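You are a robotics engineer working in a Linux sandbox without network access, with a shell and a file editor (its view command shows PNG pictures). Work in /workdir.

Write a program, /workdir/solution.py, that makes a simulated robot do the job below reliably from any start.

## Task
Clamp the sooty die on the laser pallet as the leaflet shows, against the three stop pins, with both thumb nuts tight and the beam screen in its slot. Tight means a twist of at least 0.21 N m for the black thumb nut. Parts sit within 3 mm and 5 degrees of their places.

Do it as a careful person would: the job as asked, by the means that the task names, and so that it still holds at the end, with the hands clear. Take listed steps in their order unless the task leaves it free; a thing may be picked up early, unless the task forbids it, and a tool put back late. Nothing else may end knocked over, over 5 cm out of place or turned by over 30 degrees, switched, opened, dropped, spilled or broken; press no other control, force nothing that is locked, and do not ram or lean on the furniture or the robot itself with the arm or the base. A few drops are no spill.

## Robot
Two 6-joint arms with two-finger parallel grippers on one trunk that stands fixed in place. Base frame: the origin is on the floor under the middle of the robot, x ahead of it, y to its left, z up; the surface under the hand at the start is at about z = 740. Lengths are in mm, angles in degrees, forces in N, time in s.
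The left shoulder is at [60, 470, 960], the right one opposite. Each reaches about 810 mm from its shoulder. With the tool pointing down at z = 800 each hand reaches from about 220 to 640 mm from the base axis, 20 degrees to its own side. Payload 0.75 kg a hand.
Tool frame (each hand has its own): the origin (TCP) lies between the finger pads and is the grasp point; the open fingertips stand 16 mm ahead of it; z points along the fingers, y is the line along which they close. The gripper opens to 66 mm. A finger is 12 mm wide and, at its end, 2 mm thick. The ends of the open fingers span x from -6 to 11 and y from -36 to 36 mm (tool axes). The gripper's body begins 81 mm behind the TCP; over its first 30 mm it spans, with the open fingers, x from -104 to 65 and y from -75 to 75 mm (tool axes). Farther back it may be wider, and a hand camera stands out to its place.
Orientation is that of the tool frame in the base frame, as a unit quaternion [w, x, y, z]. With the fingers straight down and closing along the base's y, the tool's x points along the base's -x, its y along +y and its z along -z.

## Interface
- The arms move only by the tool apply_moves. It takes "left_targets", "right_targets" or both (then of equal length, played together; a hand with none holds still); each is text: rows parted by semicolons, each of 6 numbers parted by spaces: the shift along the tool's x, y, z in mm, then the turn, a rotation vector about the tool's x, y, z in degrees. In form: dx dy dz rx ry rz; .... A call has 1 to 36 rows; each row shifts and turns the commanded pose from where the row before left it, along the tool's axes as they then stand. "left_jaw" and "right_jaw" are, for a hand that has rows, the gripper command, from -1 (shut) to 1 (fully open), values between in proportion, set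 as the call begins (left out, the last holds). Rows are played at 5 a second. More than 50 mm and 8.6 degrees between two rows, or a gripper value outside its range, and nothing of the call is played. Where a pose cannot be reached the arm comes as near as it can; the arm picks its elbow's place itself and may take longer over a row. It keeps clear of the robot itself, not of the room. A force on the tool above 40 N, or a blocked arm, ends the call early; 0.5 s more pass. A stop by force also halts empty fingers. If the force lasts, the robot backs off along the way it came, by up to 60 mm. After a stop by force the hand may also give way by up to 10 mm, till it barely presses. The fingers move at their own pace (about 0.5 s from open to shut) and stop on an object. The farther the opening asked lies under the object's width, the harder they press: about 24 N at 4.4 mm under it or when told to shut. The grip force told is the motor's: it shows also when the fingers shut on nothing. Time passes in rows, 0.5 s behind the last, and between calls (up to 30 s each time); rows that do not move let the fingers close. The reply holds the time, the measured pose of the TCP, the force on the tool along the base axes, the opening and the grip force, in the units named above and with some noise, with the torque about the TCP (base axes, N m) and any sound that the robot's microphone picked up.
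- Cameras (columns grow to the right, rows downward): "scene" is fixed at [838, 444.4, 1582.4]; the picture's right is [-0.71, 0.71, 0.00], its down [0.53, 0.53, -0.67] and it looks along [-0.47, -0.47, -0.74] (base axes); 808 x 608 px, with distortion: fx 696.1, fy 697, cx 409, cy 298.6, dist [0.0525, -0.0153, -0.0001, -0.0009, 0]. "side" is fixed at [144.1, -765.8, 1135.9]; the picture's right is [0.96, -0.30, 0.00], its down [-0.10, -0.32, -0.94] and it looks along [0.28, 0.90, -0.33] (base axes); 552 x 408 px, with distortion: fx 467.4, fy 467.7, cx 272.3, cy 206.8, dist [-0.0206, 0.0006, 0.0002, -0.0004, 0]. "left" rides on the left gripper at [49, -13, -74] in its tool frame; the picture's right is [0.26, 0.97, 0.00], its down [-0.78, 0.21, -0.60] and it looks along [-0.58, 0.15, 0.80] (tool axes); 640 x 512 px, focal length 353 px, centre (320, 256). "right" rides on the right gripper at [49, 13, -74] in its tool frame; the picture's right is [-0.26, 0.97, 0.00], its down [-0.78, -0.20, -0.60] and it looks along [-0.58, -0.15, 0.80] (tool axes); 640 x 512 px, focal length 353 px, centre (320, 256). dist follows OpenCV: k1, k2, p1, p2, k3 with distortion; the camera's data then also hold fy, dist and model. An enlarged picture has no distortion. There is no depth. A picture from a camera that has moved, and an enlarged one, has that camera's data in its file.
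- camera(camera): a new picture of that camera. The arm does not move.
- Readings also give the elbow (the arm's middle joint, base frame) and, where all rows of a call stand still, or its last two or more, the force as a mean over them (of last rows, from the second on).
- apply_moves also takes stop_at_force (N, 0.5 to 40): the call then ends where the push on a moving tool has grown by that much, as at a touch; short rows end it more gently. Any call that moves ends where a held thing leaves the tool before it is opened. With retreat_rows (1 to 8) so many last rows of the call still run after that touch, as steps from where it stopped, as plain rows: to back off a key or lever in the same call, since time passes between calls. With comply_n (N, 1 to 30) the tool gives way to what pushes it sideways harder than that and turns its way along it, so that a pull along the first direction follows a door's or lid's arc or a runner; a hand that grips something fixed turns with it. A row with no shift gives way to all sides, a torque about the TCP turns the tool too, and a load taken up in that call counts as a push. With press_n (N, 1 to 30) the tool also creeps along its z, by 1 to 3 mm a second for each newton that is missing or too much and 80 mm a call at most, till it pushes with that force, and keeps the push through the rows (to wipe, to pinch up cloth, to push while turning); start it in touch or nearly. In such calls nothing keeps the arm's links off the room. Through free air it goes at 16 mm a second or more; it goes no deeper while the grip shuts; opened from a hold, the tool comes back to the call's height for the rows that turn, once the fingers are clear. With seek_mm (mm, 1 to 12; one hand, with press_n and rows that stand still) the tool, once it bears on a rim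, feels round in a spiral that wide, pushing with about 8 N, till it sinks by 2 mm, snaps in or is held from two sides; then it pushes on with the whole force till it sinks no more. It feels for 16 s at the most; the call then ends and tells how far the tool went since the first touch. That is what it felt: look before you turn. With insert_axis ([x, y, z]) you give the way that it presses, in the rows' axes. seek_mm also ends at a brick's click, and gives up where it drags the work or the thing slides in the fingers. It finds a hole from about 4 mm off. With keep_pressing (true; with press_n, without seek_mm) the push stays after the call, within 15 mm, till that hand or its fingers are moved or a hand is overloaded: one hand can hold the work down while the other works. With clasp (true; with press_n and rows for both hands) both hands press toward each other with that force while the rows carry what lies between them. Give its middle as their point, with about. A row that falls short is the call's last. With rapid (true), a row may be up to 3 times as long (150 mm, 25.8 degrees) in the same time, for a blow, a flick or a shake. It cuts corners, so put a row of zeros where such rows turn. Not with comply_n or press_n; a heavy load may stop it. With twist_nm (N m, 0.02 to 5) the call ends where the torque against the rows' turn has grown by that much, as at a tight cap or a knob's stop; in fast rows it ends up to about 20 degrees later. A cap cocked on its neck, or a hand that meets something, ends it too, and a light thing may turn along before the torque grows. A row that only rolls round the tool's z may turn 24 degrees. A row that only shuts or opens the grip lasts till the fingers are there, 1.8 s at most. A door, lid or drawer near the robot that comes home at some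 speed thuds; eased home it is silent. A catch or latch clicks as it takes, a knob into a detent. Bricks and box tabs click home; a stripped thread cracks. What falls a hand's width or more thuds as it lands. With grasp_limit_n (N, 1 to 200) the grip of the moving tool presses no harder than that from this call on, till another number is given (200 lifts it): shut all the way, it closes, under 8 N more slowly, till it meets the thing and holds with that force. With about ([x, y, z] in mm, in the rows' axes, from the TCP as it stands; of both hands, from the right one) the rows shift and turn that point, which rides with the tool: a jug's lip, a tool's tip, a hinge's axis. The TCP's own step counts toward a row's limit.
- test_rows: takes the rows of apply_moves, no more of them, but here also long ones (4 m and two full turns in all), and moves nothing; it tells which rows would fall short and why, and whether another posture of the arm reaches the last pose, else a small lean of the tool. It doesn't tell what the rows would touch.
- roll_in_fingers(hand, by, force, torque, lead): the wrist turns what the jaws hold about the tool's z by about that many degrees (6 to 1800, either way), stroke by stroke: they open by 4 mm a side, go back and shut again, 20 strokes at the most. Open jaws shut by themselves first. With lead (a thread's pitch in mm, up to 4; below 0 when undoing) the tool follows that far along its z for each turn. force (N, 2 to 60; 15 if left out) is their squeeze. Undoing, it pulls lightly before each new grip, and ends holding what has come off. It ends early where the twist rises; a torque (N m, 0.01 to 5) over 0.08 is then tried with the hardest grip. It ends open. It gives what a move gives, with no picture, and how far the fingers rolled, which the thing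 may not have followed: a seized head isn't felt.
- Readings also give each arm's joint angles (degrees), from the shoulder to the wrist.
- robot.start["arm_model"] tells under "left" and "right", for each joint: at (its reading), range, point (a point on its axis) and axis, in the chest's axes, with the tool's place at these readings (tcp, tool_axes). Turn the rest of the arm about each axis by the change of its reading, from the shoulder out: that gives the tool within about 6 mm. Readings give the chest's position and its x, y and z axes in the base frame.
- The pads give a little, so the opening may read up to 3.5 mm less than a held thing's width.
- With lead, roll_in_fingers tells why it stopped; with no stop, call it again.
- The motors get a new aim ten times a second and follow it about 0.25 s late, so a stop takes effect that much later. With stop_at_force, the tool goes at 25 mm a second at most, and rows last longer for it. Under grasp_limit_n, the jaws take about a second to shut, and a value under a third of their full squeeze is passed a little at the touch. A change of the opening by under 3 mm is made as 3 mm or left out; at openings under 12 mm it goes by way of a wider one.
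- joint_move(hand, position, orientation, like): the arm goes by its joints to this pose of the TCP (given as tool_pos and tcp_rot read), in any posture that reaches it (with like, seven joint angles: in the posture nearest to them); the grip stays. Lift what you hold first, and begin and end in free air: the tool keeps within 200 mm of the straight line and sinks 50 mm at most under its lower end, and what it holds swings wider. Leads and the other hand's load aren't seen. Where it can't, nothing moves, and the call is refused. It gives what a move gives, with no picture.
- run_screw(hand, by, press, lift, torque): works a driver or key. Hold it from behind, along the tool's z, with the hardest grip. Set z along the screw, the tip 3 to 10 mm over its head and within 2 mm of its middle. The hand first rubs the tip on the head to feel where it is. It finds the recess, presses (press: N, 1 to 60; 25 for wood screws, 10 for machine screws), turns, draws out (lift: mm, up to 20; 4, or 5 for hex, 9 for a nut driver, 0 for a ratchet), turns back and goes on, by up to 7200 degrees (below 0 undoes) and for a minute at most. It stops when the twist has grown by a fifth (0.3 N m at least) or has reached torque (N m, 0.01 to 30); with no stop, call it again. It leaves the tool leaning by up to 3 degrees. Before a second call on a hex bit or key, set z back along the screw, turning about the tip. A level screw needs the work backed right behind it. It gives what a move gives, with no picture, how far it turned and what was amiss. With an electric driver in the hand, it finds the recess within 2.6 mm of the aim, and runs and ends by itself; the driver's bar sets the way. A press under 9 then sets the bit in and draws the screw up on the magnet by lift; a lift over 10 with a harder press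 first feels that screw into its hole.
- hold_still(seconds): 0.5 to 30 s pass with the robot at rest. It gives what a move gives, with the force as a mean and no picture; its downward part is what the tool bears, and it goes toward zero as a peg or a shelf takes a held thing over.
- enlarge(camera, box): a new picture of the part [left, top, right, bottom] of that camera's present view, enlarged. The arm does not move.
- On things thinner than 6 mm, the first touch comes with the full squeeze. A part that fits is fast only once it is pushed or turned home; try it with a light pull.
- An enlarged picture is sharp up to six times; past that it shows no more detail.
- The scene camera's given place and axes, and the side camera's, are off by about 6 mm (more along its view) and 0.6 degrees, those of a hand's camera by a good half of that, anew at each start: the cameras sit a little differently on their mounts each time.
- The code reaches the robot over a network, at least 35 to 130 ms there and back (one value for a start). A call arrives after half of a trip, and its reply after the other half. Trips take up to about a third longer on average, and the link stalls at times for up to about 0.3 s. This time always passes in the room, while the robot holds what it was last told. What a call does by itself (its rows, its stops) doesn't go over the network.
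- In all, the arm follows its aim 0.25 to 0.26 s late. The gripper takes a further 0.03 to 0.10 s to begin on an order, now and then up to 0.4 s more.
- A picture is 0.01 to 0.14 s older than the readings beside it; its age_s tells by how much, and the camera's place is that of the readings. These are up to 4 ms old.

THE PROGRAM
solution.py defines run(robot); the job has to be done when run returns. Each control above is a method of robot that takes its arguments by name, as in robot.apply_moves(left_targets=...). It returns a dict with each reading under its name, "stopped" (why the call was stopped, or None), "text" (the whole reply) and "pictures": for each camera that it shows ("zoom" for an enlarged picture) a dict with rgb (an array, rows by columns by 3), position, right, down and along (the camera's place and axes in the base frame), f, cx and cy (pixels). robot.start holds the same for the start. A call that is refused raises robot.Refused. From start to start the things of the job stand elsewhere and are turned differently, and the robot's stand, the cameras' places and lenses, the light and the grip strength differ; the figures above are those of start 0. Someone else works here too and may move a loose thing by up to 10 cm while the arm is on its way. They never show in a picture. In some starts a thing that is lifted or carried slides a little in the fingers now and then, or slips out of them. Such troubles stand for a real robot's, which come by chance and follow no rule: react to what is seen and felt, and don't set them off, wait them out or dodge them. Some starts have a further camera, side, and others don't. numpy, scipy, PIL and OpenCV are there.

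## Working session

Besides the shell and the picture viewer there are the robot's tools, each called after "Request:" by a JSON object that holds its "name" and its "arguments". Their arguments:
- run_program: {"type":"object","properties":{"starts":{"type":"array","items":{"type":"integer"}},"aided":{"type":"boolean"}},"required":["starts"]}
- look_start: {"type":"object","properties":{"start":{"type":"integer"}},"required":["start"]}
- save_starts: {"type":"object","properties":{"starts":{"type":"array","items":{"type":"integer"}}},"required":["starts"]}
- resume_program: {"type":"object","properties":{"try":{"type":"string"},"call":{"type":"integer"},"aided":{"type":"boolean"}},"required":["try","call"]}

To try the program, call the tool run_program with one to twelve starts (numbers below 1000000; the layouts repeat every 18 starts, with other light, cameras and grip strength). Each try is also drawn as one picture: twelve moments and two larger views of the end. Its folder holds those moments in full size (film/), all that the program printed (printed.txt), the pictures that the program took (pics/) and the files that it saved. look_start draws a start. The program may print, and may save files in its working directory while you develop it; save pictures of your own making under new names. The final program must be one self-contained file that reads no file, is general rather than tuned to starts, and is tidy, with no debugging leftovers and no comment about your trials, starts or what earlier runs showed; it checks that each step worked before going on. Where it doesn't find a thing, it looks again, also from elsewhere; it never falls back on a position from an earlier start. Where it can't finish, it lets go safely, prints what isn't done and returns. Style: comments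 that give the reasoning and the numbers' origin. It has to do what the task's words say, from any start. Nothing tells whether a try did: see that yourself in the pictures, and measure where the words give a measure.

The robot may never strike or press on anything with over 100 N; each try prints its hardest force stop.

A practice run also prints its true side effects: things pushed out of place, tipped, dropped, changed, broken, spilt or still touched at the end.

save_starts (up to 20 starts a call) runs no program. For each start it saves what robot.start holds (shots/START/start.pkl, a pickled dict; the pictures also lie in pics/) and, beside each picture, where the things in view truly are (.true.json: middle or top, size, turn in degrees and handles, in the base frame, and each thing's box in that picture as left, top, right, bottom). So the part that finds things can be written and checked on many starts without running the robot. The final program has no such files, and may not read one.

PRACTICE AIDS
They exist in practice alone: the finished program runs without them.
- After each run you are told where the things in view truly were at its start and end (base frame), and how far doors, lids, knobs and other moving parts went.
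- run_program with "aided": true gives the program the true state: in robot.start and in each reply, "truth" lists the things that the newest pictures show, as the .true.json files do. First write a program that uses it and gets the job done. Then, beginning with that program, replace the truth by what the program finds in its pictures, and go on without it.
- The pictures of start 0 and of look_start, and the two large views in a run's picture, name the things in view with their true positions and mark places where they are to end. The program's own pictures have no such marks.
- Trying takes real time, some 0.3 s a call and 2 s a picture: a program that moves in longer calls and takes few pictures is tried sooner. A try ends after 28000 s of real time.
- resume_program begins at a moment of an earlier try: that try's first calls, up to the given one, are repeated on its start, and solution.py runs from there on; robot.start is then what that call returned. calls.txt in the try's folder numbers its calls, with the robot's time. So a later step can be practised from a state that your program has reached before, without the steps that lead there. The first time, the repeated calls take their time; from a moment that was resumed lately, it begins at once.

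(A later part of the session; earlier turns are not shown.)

```bash
cd /workdir; cat src/40_arm.py src/45_hand.py src/50_find.py
```

```text
# ---------------------------------------------------------------------------
# Moving an arm whose joints are soft and stick, and looking with its camera.
# ---------------------------------------------------------------------------

CAMERA_MOUNTS = {"left": pose(rot_vec((-31.06, -24.0, 72.35)), (49, -13, -74)),
                 "right": pose(rot_vec((-25.72, -33.28, 100.83)), (49, 13, -74))}
PICTURE = np.array([640, 512])
FULL_OPENING = 66.0


class Trouble(Exception):
    """A step went wrong in a way that a fresh look and another try may mend."""


class Hopeless(Exception):
    """The job cannot go on."""


class Arm(Chain):
    # A joint slides once its aim leads it by this much (degrees), and gravity pulls the
    # shoulder and the elbow down by SAG for each forearm's length of lever. Both are
    # first guesses from free moves; the leads are learnt anew as the arm works.
    FRICTION = np.array([0.12, 1.0, 0.4, 0.12, 0.25, 0.2])
    SAG = np.array([0, 0.8, 0.4, 0, 0, 0])
    STIFFNESS = np.array([4500.0, 3000.0])      # N mm a degree, of shoulder and elbow

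    def __init__(self, robot, side):
        super().__init__(1 if side == "right" else -1)
        self.robot, self.side = robot, side
        self.mount = CAMERA_MOUNTS[side]
        self.band, self.bias = self.FRICTION.copy(), np.zeros(6)
        self.load = 0.0                 # N that the hand carries
        self.aim_known = False
        self._read(robot.start)
        self.aim = self.q.copy()        # the joints of the commanded pose
        self.goal = self.q.copy()       # the joints at which the arm was last meant to be

    def _read(self, reply):
        self.reply = reply
        w, x, y, z = reply[self.side + "_tcp_rot"]
        self.q = self.inverse(pose(Rotation.from_quat((x, y, z, w)).as_matrix(), reply[self.side + "_tool_pos"]))
        self.opening = reply[self.side + "_gripper_width"]
        self.force = np.array(reply.get(self.side + "_mean force", reply[self.side + "_wrist_force"]))

    @property
    def tool(self):
        return self.true_pose(self.q)

    def aim_for(self, q, way):
        """The aim that takes the joints to q when they move the given ways (-1 to 1; 0 holds them)."""
        aim = q + self.bias + way * self.band - self.SAG * self.bending(q)
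        elbow, _, T = self.links(q)
        aim[1:3] -= self.load * norm(T[:2, 3] - np.array([self.shoulder, elbow])[:, :2]) / self.STIFFNESS
        aim[2] = max(aim[2], CRANK + 6)
        return aim

    def play(self, aims, opening=None, **options):
        """Command these joint aims, a row each (more where a row would be too long)."""
        rows = []
        for aim in aims:
            step = step_between(self.forward(self.aim), self.forward(aim))
            count = int(max(norm(step[:3]) / 44, norm(step[3:]) / 8, np.abs(aim - self.aim).max() / 12)) + 1
            poses = [self.forward(q) for q in np.linspace(self.aim, aim, count + 1)]
            rows += [step_between(a, b) for a, b in zip(poses, poses[1:])]
            self.aim = aim
        if opening is not None:
            options[self.side + "_jaw"] = float(np.clip(2 * opening / FULL_OPENING - 1, -1, 1))
        for first in range(0, len(rows), 36):
            text = ";".join(" ".join(f"{v:.4f}" for v in row) for row in rows[first:first + 36])
            self._read(self.robot.apply_moves(**{self.side + "_targets": text}, **options))
            if self.reply["stopped"]:
                # After a stop the robot commands the pose that it measures.
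                self.aim, self.goal, self.aim_known = self.q.copy(), self.q.copy(), False
                raise Trouble(f"the {self.side} arm was stopped: {self.reply['stopped']}")

    def reset_aim(self):
        """Rows only add to the commanded pose; a joint move, in free air, sets it outright."""
        T = self.forward(self.aim)
        x, y, z, w = Rotation.from_matrix(T[:3, :3]).as_quat().tolist()
        try:
            self._read(self.robot.joint_move(hand=self.side, position=T[:3, 3].tolist(), orientation=[w, x, y, z]))
            self.aim_known = True
        except self.robot.Refused:
            pass

    def follow(self, path, rest=True, learn=True, opening=None):
        """Take the joints along path, a row for each point, each joint led the way it has to go."""
        aims, before, way = [], self.q, np.zeros(6)
        for q in path:
            # A change under 0.04 degrees is lost in the readings' rounding.
            way = np.clip((q - before) / 0.12, -1, 1) * (np.abs(q - before) > 0.04)
            aims.append(self.aim_for(q, way))
            before = q
        start, self.goal = self.q, path[-1]
        if rest:
            # Left leading, shoulder and elbow would creep on by up to 0.4 mm a second.
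            aims += [aims[-1]] * 2 + [self.aim_for(self.goal, way * (1, 0, 0, 1, 1, 1))]
        self.play(aims, opening)
        if learn:
            # With the wrist nearly straight, its two rolls can't be told apart.
            telling = (np.abs(way) > 0.7) & ((abs(self.q[4]) > 20) | (np.arange(6) < 3))
            miss = np.clip(self.goal - self.q, -0.6, 0.6) * telling
            self.bias = np.clip(self.bias + 0.3 * miss, -2 * self.FRICTION, 2 * self.FRICTION)
            self.band = np.clip(self.band + 0.15 * miss * way, 0.6 * self.FRICTION, 1.4 * self.FRICTION)

    def line(self, here, there, pace):
        """The joints along a straight line between two world poses, pace mm apart at most."""
        step, path = step_between(here, there), []
        for share in np.linspace(0, 1, int(max(norm(step[:3]) / pace, norm(step[3:]) / 7)) + 2)[1:]:
            T = stepped(here, step * share)
            path.append(self.joints_for(T))
        return path

    def glide(self, T, pace=30.0, **options):
        self.follow(self.line(self.true_pose(self.goal), T, pace), **options)

    def settle(self, T, point, across, height=1.5, turn=0.8, tries=8):
        """Bring the tool to T, till that point of its frame is within so many mm of its place."""
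        for _ in range(tries):
            miss = apply(self.tool, point) - apply(T, point)
            angle = norm(step_between(T, self.tool)[3:])
            note("settle", self.side, miss, angle, self.joints_for(T) - self.q)
            if norm(miss[:2]) < across and abs(miss[2]) < height and angle < turn:
                return True
            self.follow([self.joints_for(T)])
        return False

    def grip(self, opening):
        self.play([self.aim] * 2, opening)

    def look(self, at=None, size=None):
        """A picture from the hand's camera; enlarged on a ball of that size round a world point."""
        if at is None:
            picture = self.robot.camera(camera=self.side)["pictures"][self.side]
        else:
            p = apply(inv(self.tool @ self.mount), at)
            span = np.clip(353 * size / p[2], PICTURE[1] / 6, PICTURE[1]) * PICTURE / PICTURE[1]
            corner = np.clip(353 * p[:2] / p[2] + PICTURE / 2 - span / 2, 0, PICTURE - span)
            box = [int(v) for v in (*corner, *(corner + span))]
            picture = self.robot.enlarge(camera=self.side, box=box)["pictures"]["zoom"]
        view = View(picture)
        # The picture's own pose is given more finely than the tool's reading, and is newer.
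        view.q = self.q = self.inverse(view.stated @ inv(CAMERA_MOUNTS[self.side]))
        view.camera = self.tool @ self.mount
        view.fingers = [(shape, inv(self.mount) @ shift(y=side * self.opening / 2)) for side, shape in FINGERS.items()]
        return view

    def calibrate(self, view, target, others):
        """Correct the arm's model by where the picture shows the target. Tells if it could."""
        doubt = self.move_on(view.q)
        T = self.true_pose(view.q)
        view.camera = T @ self.mount
        fit = fit_edges([view], target, np.eye(4), (3, 3, 3, 1, 1, 1), others, T, (6, 3, 2))
        if doubt.max() > 2 or fit.share < 0.6:
            fit = locate([view], target, np.eye(4), np.clip(doubt, [2] * 3 + [0.5] * 3, [12] * 3 + [3] * 3), others, T)
        good = fit.share > 0.55 and fit.count > 60
        note("calibrate", self.side, fit.share, fit.count, step_between(T, inv(fit.pose) @ T), doubt)
        if good:
            self.learn(inv(fit.pose) @ T, fit.spread)
            view.camera = self.true_pose(view.q) @ self.mount
        return good

    def find_fingers(self):
        """The camera sits up to 10 mm off its stated place; the fingertips in its picture show where."""
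        self.grip(36)
        view = self.look(apply(self.tool, (0, 0, 8)), 70)
        view.camera, view.fingers = CAMERA_MOUNTS[self.side], []
        fit = locate([view], fingertip_outline(self.opening), np.eye(4), (4, 4, 5, 0.3, 0.3, 0.3), pivot=view.camera)
        note("fingers", self.side, fit.share, fit.count, fit.pose[:3, 3])
        if fit.share > 0.8:
            self.mount = inv(fit.pose) @ view.camera
        return fit.share > 0.8
# ---------------------------------------------------------------------------
# Getting about: what a pose costs an arm, ways over things, places to look from.
# ---------------------------------------------------------------------------

# Readings within which poses are planned: the joints' ranges less what the aims lead by. The
# elbow stays well bent and the wrist off straight, where small moves take large joint travel.
LOWEST = np.array([-100, -60, 34, -110, 12, -168])
HIGHEST = np.array([170, 67, 150, 110, 120, 168])
# Where the hand's camera sees a thing best: amid the half of its picture that the fingers leave free.
SIGHT = unit((0, -0.38, 1))
OVER_LOOSE_PARTS = 60       # the screen in its rails reaches up to 50, a standing post to 33


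def strain(q):
    """0 well inside the joints' ranges, up to 3 for each joint near an end, infinite outside."""
    spare = np.minimum(q - LOWEST, HIGHEST - q) / (10, 6, 14, 15, 12, 15)
    return np.where(spare < 0, np.inf, 3 * np.clip(1 - spare, 0, 1) ** 2).sum(-1)


class Hand(Arm):
    def __init__(self, robot, side, site):
        super().__init__(robot, side)
        self.site = site
        self.part, self.hold = None, None       # what it holds, and that part's pose in the tool's frame
        self.parked = False

    def body(self):
        """Fingers, gripper and forearm as (shape, world pose)."""
        elbow, wrist, _ = self.links(self.q + self._offsets(self.q, self.state))
        forearm = Shape().block((-45, -45, 0), (45, 45, FOREARM))
        return ([(shape, self.tool @ shift(y=side * self.opening / 2)) for side, shape in FINGERS.items()]
                + [(GRIPPER, self.tool), (forearm, self.stand() @ pose(shortest_turn(UP, wrist - elbow), elbow))])

    def outward(self, point):
        return heading(point - apply(self.stand(), self.shoulder))

    def cloud(self):
        """Points all over the hand and what it holds, in the tool's frame."""
        held = [apply(self.hold, self.part.kind.skin)] if self.part else []
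        return np.vstack([GRIPPER_SKIN, finger_points(self.opening)[::3], finger_points(FULL_OPENING)[::3], *held])

    def travel(self, T, opening=None):
        """Straight up, across by the joints 20 mm clear of everything, and straight down to T."""
        heights, cloud, start = self.site.heights(self, self.part), self.cloud(), self.true_pose(self.goal)
        for level in range(OVER_LOOSE_PARTS, 330, 25):
            ends = [shift(z=max(level - apply(E, cloud)[:, 2].min(), 0)) @ E for E in (start, T)]
            first, last = (self.joints_for(E) for E in ends)
            count = int(max(np.abs(last - first).max() / 6, norm(step_between(*ends)[:3]) / 40)) + 1
            # Short first and last steps keep the arm, which trails its aim, from cutting the corners.
            swing = [first + (last - first) * k / count for k in (0, 0.3, *range(1, count), count - 0.3, count)]
            if heights.gap(apply(np.array([self.true_pose(q) for q in swing]), cloud), 20).min() > 20:
                break
        else:
            raise Trouble(f"the {self.side} hand finds no free way")
        self.parked = False
        self.follow(self.line(start, ends[0], 25)[:-1] + swing + self.line(ends[1], T, 20), opening=opening)

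    def park(self):
        """Wait high up on its own side, out of the other hand's way."""
        if not self.parked:
            q = self.inverse(pose(pointing_down(0), (290, -430 * self.sign, 1010)))
            self.travel(self.true_pose(q))
            if not self.aim_known:
                self.reset_aim()
            self.parked = True

    def look_from(self, point, distance=250, tilt=15, roll=0, facing=None):
        """Go where the camera sees the point, as near to the wished distance and angles as there is room.

        facing is the heading in which to look; left out, it is outward from the shoulder.
        """
        facing = self.outward(point) if facing is None else facing
        poses, costs = [], []
        for farther, lean, turn, swing in itertools.product(
                (0, 40, 80, 130), (-15, 0, 15, 30, 45), (-60, -30, 0, 30, 60), (-60, -30, 0, 30, 60)):
            R = pointing_down(facing + swing, lean, roll + turn)
            poses.append(pose(R, point - R @ apply(self.mount, SIGHT * (distance + farther))))
            costs.append(farther / 30 + abs(lean - tilt) / 12 + abs(turn) / 25 + abs(swing) / 20)
        poses = np.array(poses)
        costs = costs + strain(self.joints_for(poses))
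        points = apply(poses, self.cloud())
        too_low = points[..., 2].min(1) < OVER_LOOSE_PARTS + 20
        costs[too_low | (self.site.heights(self, self.part).gap(points, 20) < 30)] = np.inf
        if np.isinf(costs.min()):
            raise Trouble(f"the {self.side} hand finds no place to look from")
        self.travel(poses[costs.argmin()])

    def take_view(self, target=FIXTURE):
        """A picture, and by it a new correction of the arm's model."""
        view = self.look()
        view.calibrated = self.calibrate(view, target, self.site.covers(self))
        return view

    def find_pallet(self):
        """Search a picture for the pallet, wherever it may be, and tie the arm's model to it."""
        view = self.look()
        turns = [rot_z(a) for a in range(-20, 21, 4)]
        places = grid(np.arange(-150, 151, 6), np.arange(-210, 211, 6), (-20, 0, 20))
        found = best_poses(scan(view, PALLET, turns, places, 3, 120), turns, places, 15, 5)
        fit = max((locate([view], FIXTURE, T, (8, 8, 14, 3, 3, 3), tries=2) for _, T in found),
                  key=lambda fit: fit.merit)
        note("pallet", self.side, fit.share, fit.count, step_between(np.eye(4), fit.pose))
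        # The true pose has over 0.8 of its edge points on edges, false ones 0.6 at most.
        if fit.share < 0.7 or fit.count < 150:
            return False
        self.move_on(view.q)
        self.learn(inv(fit.pose) @ self.tool, np.diag([2.0] * 3 + [0.5] * 3) ** 2)
        return True

    def get_ready(self):
        """Learn where the camera, the pallet and the joints truly are. Gives the pictures taken."""
        fingers_seen = False
        for y, roll in ((0, 0), (100, 30), (-100, -30), (0, 60), (0, -60)):
            self.look_from(np.array([0.0, y, 0.0]), 330, 5, roll)
            fingers_seen = fingers_seen or self.find_fingers()
            self.grip(FULL_OPENING)
            if fingers_seen and self.find_pallet():
                break
        else:
            raise Hopeless(f"the {self.side} hand's camera does not find the pallet")
        # Rolls and leans that differ widely tell the joints' offsets apart.
        views = []
        for distance, tilt, roll in ((280, 10, 0), (240, 20, -70), (240, 5, 70), (230, 35, 0)):
            self.look_from(np.zeros(3), distance, tilt, roll)
            views.append(self.take_view())
        return views
# ---------------------------------------------------------------------------
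# Finding things: colours and edges in a wide picture suggest where a part may
# be, and an enlarged picture of that place decides.
# ---------------------------------------------------------------------------

def find_leaflet(views):
    """The leaflet's pose, from its outline in all these pictures, or None."""
    turns = [rot_z(a) for a in range(-24, 25, 3)]
    places = grid(np.arange(85, 230, 5), np.arange(-240, 241, 6), [TABLE_TOP])
    scores = sum(scan(view, LEAFLET, turns, places, 3, 50) for view in views)
    fit = max((fit_edges(views, LEAFLET, T, (6, 6, 1, 0.3, 1, 3), [(FIXTURE, np.eye(4))], reaches=(10, 6, 3, 2))
               for _, T in best_poses(scores, turns, places, 12, 5)), key=lambda fit: fit.count)
    return fit.pose if fit.share > 0.7 and fit.count > 250 else None


def coloured(view, kind):
    """The pixels that have this kind's colour."""
    values = wrap(view.hsv[..., 0]), view.hsv[..., 1], view.hsv[..., 2]
    return np.all([(low <= v) & (v <= high) for v, (low, high) in zip(values, kind.colour)], 0)


def ground(points):
    """The level of pallet, ribs, board or table under each point."""
    x, y = points[..., 0], points[..., 1]
    on_pallet = (np.abs(x) < 62.5) & (np.abs(y) < 120)
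    on_ribs = (np.abs(x - RIBS[0, 0]) < 11) & (np.abs(y[..., None] - RIBS[:, 1]).min(-1) < 20)
    on_board = (-159 < x) & (x < 74.5) & (np.abs(y) < 319.5)
    return np.select([on_pallet, on_ribs, on_board], [0, RIBS[0, 2], BOARD_TOP], TABLE_TOP)


def suggest(view, kind, around, radius):
    """The likeliest places of such a part within radius of a point: (score, poses), the best first."""
    mask = coloured(view, kind) & view.clear
    step, blur = (3, 2) if kind.half.max() < 30 else (4, 3)
    pixels = grid(np.arange(0, view.size[0], step), np.arange(0, view.size[1], step))[:, :2].astype(int)
    # A part's middle lies well inside its colour, and there are edges round about.
    inside = cv2.blur(mask.astype(np.float32), (9, 9)) > 0.6
    edged = cv2.blur(view.edges(blur).max(0), (int(3.5 * kind.half.max()),) * 2) > 30
    pixels = pixels[(inside & edged)[pixels[:, 1], pixels[:, 0]]]
    pixels = pixels[norm((view.on_level(pixels, 0) - around)[:, :2]) < radius]
    rated = []
    for rest in kind.rests if len(pixels) else ():
        height = kind.foot(rest)
        places = view.on_level(pixels, BOARD_TOP + height)
        places = view.on_level(pixels, (TABLE_TOP if rest is LEANING else ground(places)[:, None]) + height)
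        turns = kind.headings(rest, step / kind.half.max() / DEG)
        for score, T in best_poses(scan(view, kind.shape, turns, places, blur), turns, places, 8, 6):
            body = view.cover([(kind.shape, T)]) & view.clear
            rated.append((score * min(1.3 * mask[body].sum() / max(body.sum(), 1), 1), T))
    groups = []
    for score, T in sorted(rated, key=lambda item: -item[0]):
        group = next((g for g in groups if norm(g[1][0][:3, 3] - T[:3, 3]) < kind.half.max()), None)
        if group is None:
            groups.append((score, [T]))
        elif score > 0.65 * group[0]:
            group[1].append(T)
    return groups


def variants(view, kind, T):
    """Poses that a wide picture can't tell from T: turned over, or on the next level along the sight."""
    eye, found = view.camera[:3, 3], []
    for turn in (AS_FITTED, rot_z(180), rot_x(180), rot_y(180)):
        R = T[:3, :3] @ turn
        for level in (0, RIBS[0, 2], BOARD_TOP, TABLE_TOP):
            p = eye + (T[:3, 3] - eye) * (level + kind.foot(R) - eye[2]) / (T[2, 3] - eye[2])
            feet = apply(pose(R, p), kind.corners)
            new = all(max(kind.difference(pose(R, p), other)) > 1 for other in found)
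            if new and level in ground(np.vstack([p, feet[feet[:, 2] < level + 3]])):
                found.append(pose(R, p))
    return found


def is_level(R):
    return np.abs(R[2]).max() > np.cos(4 * DEG)


def confirm(view, zoom, kind, poses, others):
    """The pose, of these and their variants, that fits the enlarged picture best."""
    fits = []
    for T in (variant for T in poses[:4] for variant in variants(view, kind, T)):
        doubt, upright = ((4, 4, 0.6, 1, 1, 8) if is_level(T[:3, :3]) else (4, 4, 4, 6, 6, 8)), pose(None, T[:3, 3])
        near = fit_edges([view], kind.shape, T, doubt, others, upright, (4, 2)).pose
        fits.append(fit_edges([zoom], kind.shape, near, doubt, others, upright, (10, 5, 2), T))
    return max(fits, key=lambda fit: fit.merit, default=Fit(poses[0]))
```

```bash
cd /workdir; cat dv.py t25.py mont.py; cat exp/e8.py; cat exp/common.py; cat exp/e7b.py
```

```text
exec(open('/workdir/ld.py').read())
import glob,os
_rowf=row
for f in sorted(glob.glob('/workdir/src/*.py')): exec(open(f).read())
from scipy.spatial import cKDTree
exec(open('/workdir/dv2.py').read())
exec(open('/workdir/dv.py').read())
import time,sys
def tpose(t,P): return np.array(t['centre'])-P
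ZONE={(-130,60):[NUT],(-60,200):[PIN,BAR,NUT,POST],(-50,330):[PIN,BAR,POST],(60,330):[PIN,BAR,POST],(70,200):[PIN,BAR,POST],(-100,-130):[STRAP,SCREEN,DIE],(-10,-250):[STRAP,SCREEN,DIE]}
ims=[]
for s in map(int,sys.argv[1:]):
    d=survey(s); P=d['P']; lf=[t for t in d['truth'] if 'leaflet' in t['name']][0]; LF=pose(rot_z(lf['yaw']+90),np.r_[tpose(lf,P)[:2],TABLE_TOP])@shift(-96.5)
    known=[]; L=d['log']; t0=time.time(); out=[]
    for i,e in enumerate(L):
        if e['tag']!='wide': continue
        zs=list(itertools.takewhile(lambda x:x['tag']=='zoom',L[i+1:]))
        for k in ZONE[e['at']]:
            n=[n for n in KN if KN[n] is k][0]; tr=[x for x in d['truth'] if x['name']==n]
            if sum(sh is k.shape for sh,T in known)==len(tr): continue
            v=e['view'].without(known+[(LEAFLET,LF),(PALLET,np.eye(4))])
            for sc,Ts in suggest(v,k,np.r_[e['at'],0],170)[:4]:
                if sc<.3 or sum(sh is k.shape for sh,T in known)==len(tr): break
                if any(norm(T[:3,3]-Ts[0][:3,3])<15 for sh,T in known): continue
                z=[z for z in zs if norm(z['c']-Ts[0][:3,3])<22]
                if not z:
                    true=min(norm(tpose(x,P)-Ts[0][:3,3]) for x in tr)<18
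                    out.append('(%s %.2f%s)'%(k.name[-4:],sc,'t' if true else 'F')); continue
                f=confirm(v,z[0]['view'],k,Ts,known+[(FIXTURE,np.eye(4))]); x=min(tr,key=lambda x:norm(tpose(x,P)-f.pose[:3,3])); err=norm(tpose(x,P)-f.pose[:3,3]); tilt=angle_between(f.pose[:3,2],UP)
                bad=err>2.5 or (abs(tilt-x['tilt'])>4 and not (k in(BAR,STRAP,SCREEN) and abs(180-tilt-x['tilt'])<4))
                out.append('%s %.2f>%.2f/%d%s'%(k.name[-4:],sc,f.share,f.count,' !!%.0fmm %.0f/%d'%(err,tilt,x['tilt']) if bad else ''))
                if bad or f.share<.6: ims.append(draw(z[0]['view'],[(k.shape,f.pose)],known+[(FIXTURE,np.eye(4))])); cv2.putText(ims[-1],'%d %s'%(s,out[-1]),(5,25),0,.8,(0,255,255),2)
                if f.share>.6: known.append((k.shape,f.pose))
    print(s,'%.0fs'%(time.time()-t0),len(known),'; '.join(out),flush=True)
if ims: mont(ims[:20],cols=5,w=380)
import cv2,glob,numpy as np,sys
def mont(files,out='pics/m.png',cols=3,w=600,h=None):
    ims=[]
    for x in files:
        im=cv2.imread(x) if isinstance(x,str) else x
        hh=h or int(w*0.8); k=min(w/im.shape[1],hh/im.shape[0])
        im=cv2.resize(im,None,fx=k,fy=k,interpolation=cv2.INTER_AREA)[:hh,:w]
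        c=np.zeros((hh,w,3),np.uint8); c[:im.shape[0],:im.shape[1]]=im
        if isinstance(x,str): cv2.putText(c,x.split('/')[-1][:-4],(4,16),0,0.55,(0,255,255),1)
        ims.append(c)
    while len(ims)%cols: ims.append(ims[0]*0)
    cv2.imwrite(out,np.vstack([np.hstack(ims[i:i+cols]) for i in range(0,len(ims),cols)]))
if __name__=='__main__': mont(sys.argv[3:],cols=int(sys.argv[1]),w=int(sys.argv[2]))
import pickle
LOG=[]
def keep(v,tag,**k):
    LOG.append(dict(jpg=cv2.imencode('.png',v.rgb)[1],f=v.f,centre=v.centre,camera=v.camera,fingers=[T for s,T in v.fingers],tag=tag,**k))
def run(robot):
    site=Site(); site.hands=L,R=[Hand(robot,h,site) for h in ('left','right')]
    tr={}
    def truth(r):
        for t in r['truth']:
            if 'yaw' in t and not any(n==t['name'] and norm(np.array(c)-t['centre'])<5 for n,c in tr): tr[t['name'],tuple(t['centre'])]=t
    truth(robot.start); P=np.array([c for n,c in tr if n=='laser pallet'][0]); P[2]=772
    kinds={'stop pin':PIN,'rest bar':BAR,'heel post':POST,'sooty die':DIE,'strap clamp':STRAP,'black thumb nut':NUT,'beam screen':SCREEN}
    for h in (L,R): h.follow(list(np.linspace(h.q,h.inverse(pose(pointing_down(0),(290,-430*h.sign,1010))),12)[1:]),learn=False); h.reset_aim(); h.parked=True; note('reset',h.aim-h.q,h.aim_known)
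    try:
      for h,pts in ((L,[(-130,60),(-60,200),(-50,330),(60,330),(70,200)]),(R,[(-100,-130),(-10,-250)])):
        if h is R: R.base=L.stand()
        for v in h.get_ready(): keep(v,'cal',side=h.side)
        note('state',h.state,'stand',inv(h.stand())[:3,3],P)
        for x,y in pts:
            h.look_from(np.array([x,y,-15.])); v=h.take_view(); keep(v,'wide',side=h.side,at=(x,y)); truth(robot.camera(camera=h.side)); note('q',h.q,h.goal-h.q)
            for (n,c),t in tr.items():
                c=np.array(c)-P
                if n in kinds and v.sees(c)[0] and norm(c[:2]-(x,y))<110: keep(h.look(c,3.2*kinds[n].half.max()),'zoom',name=n,c=c)
        h.park()
    finally: pickle.dump(dict(log=LOG,truth=list(tr.values()),P=P),open('survey.pkl','wb'))
def down(yaw=0,tilt=0,az=0): return rot_z(az)@rot_y(-tilt)@rot_z(-az)@rot_z(yaw)@rot_y(180)
def setup(robot):
    tr=robot.start['truth']; P=np.array([t for t in tr if t['name']=='laser pallet'][0]['centre']); P[2]=772
    arms={h:Arm(robot,h) for h in('left','right')}
    for a in arms.values(): a.base=shift(*-P)
    for a in arms.values():
        T=pose(down(0),[300,-a.sign*400,1000]); q=a.inverse(T); a.follow(list(np.linspace(a.q,q,10)[1:]))
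        qq=Rotation.from_matrix(T[:3,:3]).as_quat()
        r=robot.joint_move(hand=a.side,position=[float(x) for x in T[:3,3]],orientation=[float(x) for x in qq[[3,0,1,2]]]); a._read(r); note('joint_move',q-a.q,'was',a.aim-q); a.aim=q; a.goal=q
    return arms,P,tr
def swing(a,T):
    q=a.joints_for(T); n=int(np.abs(q-a.goal).max()/7)+2
    a.follow(list(np.linspace(a.goal,q,n+1)[1:]))
def calib(a):
    az=heading(-a.base[:3,3]-a.shoulder)
    for k,(yaw,tilt,z) in enumerate([(0,10,170),(-70,20,140),(70,5,150),(0,30,130)]):
        R=down(az+yaw,tilt,az); ray=R@a.mount[:3,:3]@[0,-.38,1]; swing(a,pose(R,ray/ray[2]*(z+70)-R@a.mount[:3,3]))
        if k==0: a.find_fingers(); a.grip(66)
        a.calibrate(a.look())
def measure(a,kind,T,doubt,tag,others=()):
    v=a.look(); a.calibrate(v,[(kind.shape,T)]); z=a.look(T[:3,3],3.2*kind.half.max())
    f=locate([z,v],kind.shape,T,doubt,others); note('measure',tag,f.share,f.count,step_between(T,f.pose),np.sqrt(np.diag(f.spread))); snap(tag,z,[(kind.shape,f.pose)]); snap(tag,v,[(kind.shape,f.pose),(FIXTURE,np.eye(4))],[(kind.shape,f.pose)]*0); return f.pose
def in_hand(a,kind,H,tag):
    z=a.look((a.tool@H)[:3,3],3.2*kind.half.max()); T=a.tool
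    f=locate([z],kind.shape,T@H,(2,2,2,3,3,3)); H2=inv(T)@f.pose; note('in hand',tag,f.share,f.count,step_between(H,H2),'pos',H2[:3,3],np.sqrt(np.diag(f.spread)),'w',a.opening); snap(tag,z,[(kind.shape,f.pose)]); return H2
def state(a,tag): note(tag,'tool',a.tool[:3,3],'goal',a.true_pose(a.goal)[:3,3],'F',a.force,'w',a.opening)
PLACED=[(PIN.shape,shift(32.3,24,7)),(PIN.shape,shift(32.3,-24,7)),(PIN.shape,shift(0,50.3,7)),(BAR.shape,shift(0,24,5.5)),(BAR.shape,shift(0,-24,5.5))]
FX=[(FIXTURE,np.eye(4))]
def measure(a,kind,T,doubt,tag):
    v=a.look(); a.calibrate(v,[(kind.shape,T)]+PLACED); z=a.look(T[:3,3],2.8*kind.half.max())
    f=locate([z,v],kind.shape,T,doubt,FX+PLACED); note('measure',tag,kind.name,f.share,f.count,step_between(T,f.pose),np.sqrt(np.diag(f.spread))); snap(tag,z,[(kind.shape,f.pose)],FX+PLACED); return f.pose
def in_hand(a,kind,H,tag):
    z=a.look((a.tool@H)[:3,3],2.8*kind.half.max()); T=a.tool
    f=locate([z],kind.shape,T@H,(2,2,2,3,3,3),FX+PLACED); H2=inv(T)@f.pose; note('in hand',tag,kind.name,f.share,f.count,step_between(H,H2),'pos',H2[:3,3],np.sqrt(np.diag(f.spread)),'w',a.opening); snap(tag,z,[(kind.shape,f.pose)],FX+PLACED); return H2
def pick(a,kind,T,G,w):
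    a.grip(w); swing(a,shift(z=120)@G(T)); a.glide([shift(z=60)@G(T)])
    T=measure(a,kind,T,(2,2,1,1,1,2),'before')
    a.glide([shift(z=30)@G(T)]); a.settle(shift(z=30)@G(T),(0,0,10),1.5,3,tries=3)
    a.glide([G(T)],pace=6); a.settle(G(T),(0,0,10),1.0,tries=4)
    state(a,'pre'); a.grip(0); state(a,'shut'); H=inv(a.tool)@T
    a.glide([shift(z=30)@G(T)],pace=8,rest=False); a.glide([shift(z=110)@G(T)]); state(a,'up'); note('bias',a.bias,a.band)
    return in_hand(a,kind,H,'lifted')
def lower(a,H,S,foot,start,end,tries=5):
    """foot in part frame"""
    G=S@inv(H); p=apply(H,foot); off=np.zeros(3)
    for k in range(tries):
        a.settle(shift(*off)@shift(z=start+3)@G,p,0.6,1.5,0.6,5)
        z=start+3
        while True:
            z-=2 if z>start-4 or z<end+5 else 3.5
            a.follow([a.joints_for(shift(*off)@shift(z=z)@G)],rest=False,learn=False); m=apply(a.tool,p)-apply(S,foot); note('down',z,m,a.force)
            if m[2]-z>5.5 or z<end-5: break
        if m[2]<end+1.5: return True
        off=np.r_[np.random.normal(size=2)*0.7,0]
    return False
def hover(a,kind,H,S,h):
    swing(a,shift(z=h+70)@S@inv(H)); a.glide([shift(z=h+10)@S@inv(H)],pace=15)
    v=a.look(); a.calibrate(v,[(kind.shape,a.tool@H)]+PLACED); snap('hover',v,FX,[(kind.shape,a.tool@H)]+PLACED); return in_hand(a,kind,H,'hover')
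def release(a,kind,S,w):
    a.follow([a.q],learn=False); state(a,'relaxed'); a.grip(w); state(a,'open')
    a.glide([shift(z=45)@a.tool],pace=8); T=measure(a,kind,S,(1,1,2,2,2,2),'placed')
    a.glide([shift(z=70)@a.tool]); PLACED.append((kind.shape,T)); return T
def park(a):
    q=a.inverse(pose(down(0),[300,-a.sign*400,1000])); a.follow(list(np.linspace(a.goal,q,14)[1:]))
def begin(robot):
    r=robot.camera(camera='scene'); robot.start['truth']=r['truth']; note([t['name'] for t in r['truth']])
    P=np.array([424,30,772.])
    arms={h:Arm(robot,h) for h in('left','right')}
    for a in arms.values():
        a.base=shift(*-P); T=pose(down(0),[300,-a.sign*400,1000]); q=a.inverse(T); a.follow(list(np.linspace(a.q,q,10)[1:]),learn=False)
        qq=Rotation.from_matrix(T[:3,:3]).as_quat()
        a._read(robot.joint_move(hand=a.side,position=[float(x) for x in T[:3,3]],orientation=[float(x) for x in qq[[3,0,1,2]]])); a.aim=q; a.goal=q
    def things(n): return [pose(rot_z(t['yaw']),np.array(t['centre'])-P) for t in r['truth'] if t['name']==n]
    return arms['left'],arms['right'],things,P
def toward(T,h):
    return T if abs(wrap(heading(T[:3,0])-h))<90 else T@pose(rot_z(180))
def tq(a): return np.array(a.reply[a.side+'_torque'])
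def nutview(a,y,z0,tag):
    z=a.look(np.array([0,y,z0]),60); T=shift(0,y,z0)
    f=locate([z],NUT.shape,T,(1.5,1.5,4,3,3,1),PLACED); note('nut',tag,f.share,f.count,f.pose[:3,3],f.pose[:3,2],'tool',a.tool[:3,3],'F',a.force,'T',tq(a)); snap(tag,z,[(NUT.shape,f.pose)],PLACED); return f.pose[2,3]
def resync(a):
    T=a.forward(a.q); qq=Rotation.from_matrix(T[:3,:3]).as_quat(); q=a.q
    a._read(a.robot.joint_move(hand=a.side,position=[float(x) for x in T[:3,3]],orientation=[float(x) for x in qq[[3,0,1,2]]])); a.aim=q; a.goal=a.q; note('resync',a.q-q)
def run(robot):
    L,R,things,P=begin(robot); a=L; calib(a)
    PLACED.extend([(DIE.shape,pose(rot_z(90),(2,2,25))),(STRAP.shape,pose(rot_z(90),(0,72.3,40))),(STRAP.shape,pose(rot_z(-90),(0,-72.3,40)))])
    nuts=things('black thumb nut')
    for T,y,tilt in zip(nuts,(70,-70),(0,25)):
      try:
        azp=heading(T[:3,3]+P-a.shoulder); az=heading(np.array([0,y,0])+P-a.shoulder); G=lambda T:pose(down(azp,tilt,azp),T[:3,3]+[0,0,-2+tilt/10])@shift(-4,0,-16)
        H=pick(a,NUT,T,G,48); S=pose(down(az+20,tilt,az+20))@H; S=pose(shortest_turn(S[:3,2],UP)@S[:3,:3],(0,y,53.5))
        H=hover(a,NUT,H,S,18); ok=lower(a,H,S,(0,0,-7.5),17.5,12,5); z=nutview(a,y,(a.tool@H)[2,3],'down')
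        a.follow([a.q],learn=False); a.grip(40); z=nutview(a,y,z-3,'open')
        C=np.array([0,y,0.]); half=135 if tilt==0 else 55
        def back(z,frm):
            T0=pose(down(az+half,tilt,az+half),(0,y,z-1+tilt/10))@shift(-4,0,-16)
            a.follow([a.joints_for(turned_about(rot_z(x),C)@T0) for x in np.linspace(frm,0,int(abs(frm)/7.5)+2)]); a.settle(T0,(4,0,12),1.5,1.5,tries=2); return T0
        frm=-(half-20)
        for k in range(40):
            T0=back(z,frm); frm=-2*half
            path=[a.joints_for(shift(z=x/360*1.25)@turned_about(rot_z(x),C)@T0) for x in np.linspace(0,-2*half,int(2*half/7.7)+1)[1:]]
            a.grip(0); stop=False
            try: a.play([a.aim_for(q,np.sign(q-p)*(np.abs(q-p)>.1)) for p,q in zip([a.q]+path,path)],twist_nm=0.25); a.goal=path[-1]
            except Trouble as e: stop=True; note(e,a.reply['text'][:400].replace('\n',' | '))
            note('stroke',k,apply(a.tool,(4,0,16)),step_between(a.true_pose(a.goal),a.tool)[3:],a.force,tq(a),a.opening,a.q)
            if stop:
                q=a.q; a.play([a.aim]*3); note('held',a.q-q,tq(a)); a.grip(40); note('opened',a.q-q,tq(a)); resync(a); frm=wrap(heading(a.tool[:3,1])-heading(T0[:3,1])+half)-half
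            else: a.grip(40)
            if k%3==0 or stop: z=nutview(a,y,z,'stroke')
            else: z-=2*half/360*1.25
            z=max(z,53)
            if stop and z<54.5: break
        T0=back(z,frm); a.grip(0)
        for x in (-1,-2,-3,-4,-6,-8,-11,-14,-18,-24,-30,-38,-46):
            a.follow([a.joints_for(turned_about(rot_z(x),C)@T0)],rest=False,learn=False); note('try',x,vec_rot(a.tool[:3,:3]@a.true_pose(a.goal)[:3,:3].T),a.force,tq(a),a.opening,a.reply['left_gripper_force'],[k for k in a.reply if 'sound' in k or 'heard' in k])
        note(a.reply['text'][:300]); a.grip(40); nutview(a,y,z,'end')
        a.glide([shift(z=70)@a.tool])
      except Trouble as e: note(e); a.grip(44); a.glide([shift(z=70)@a.tool])
    park(a)
```

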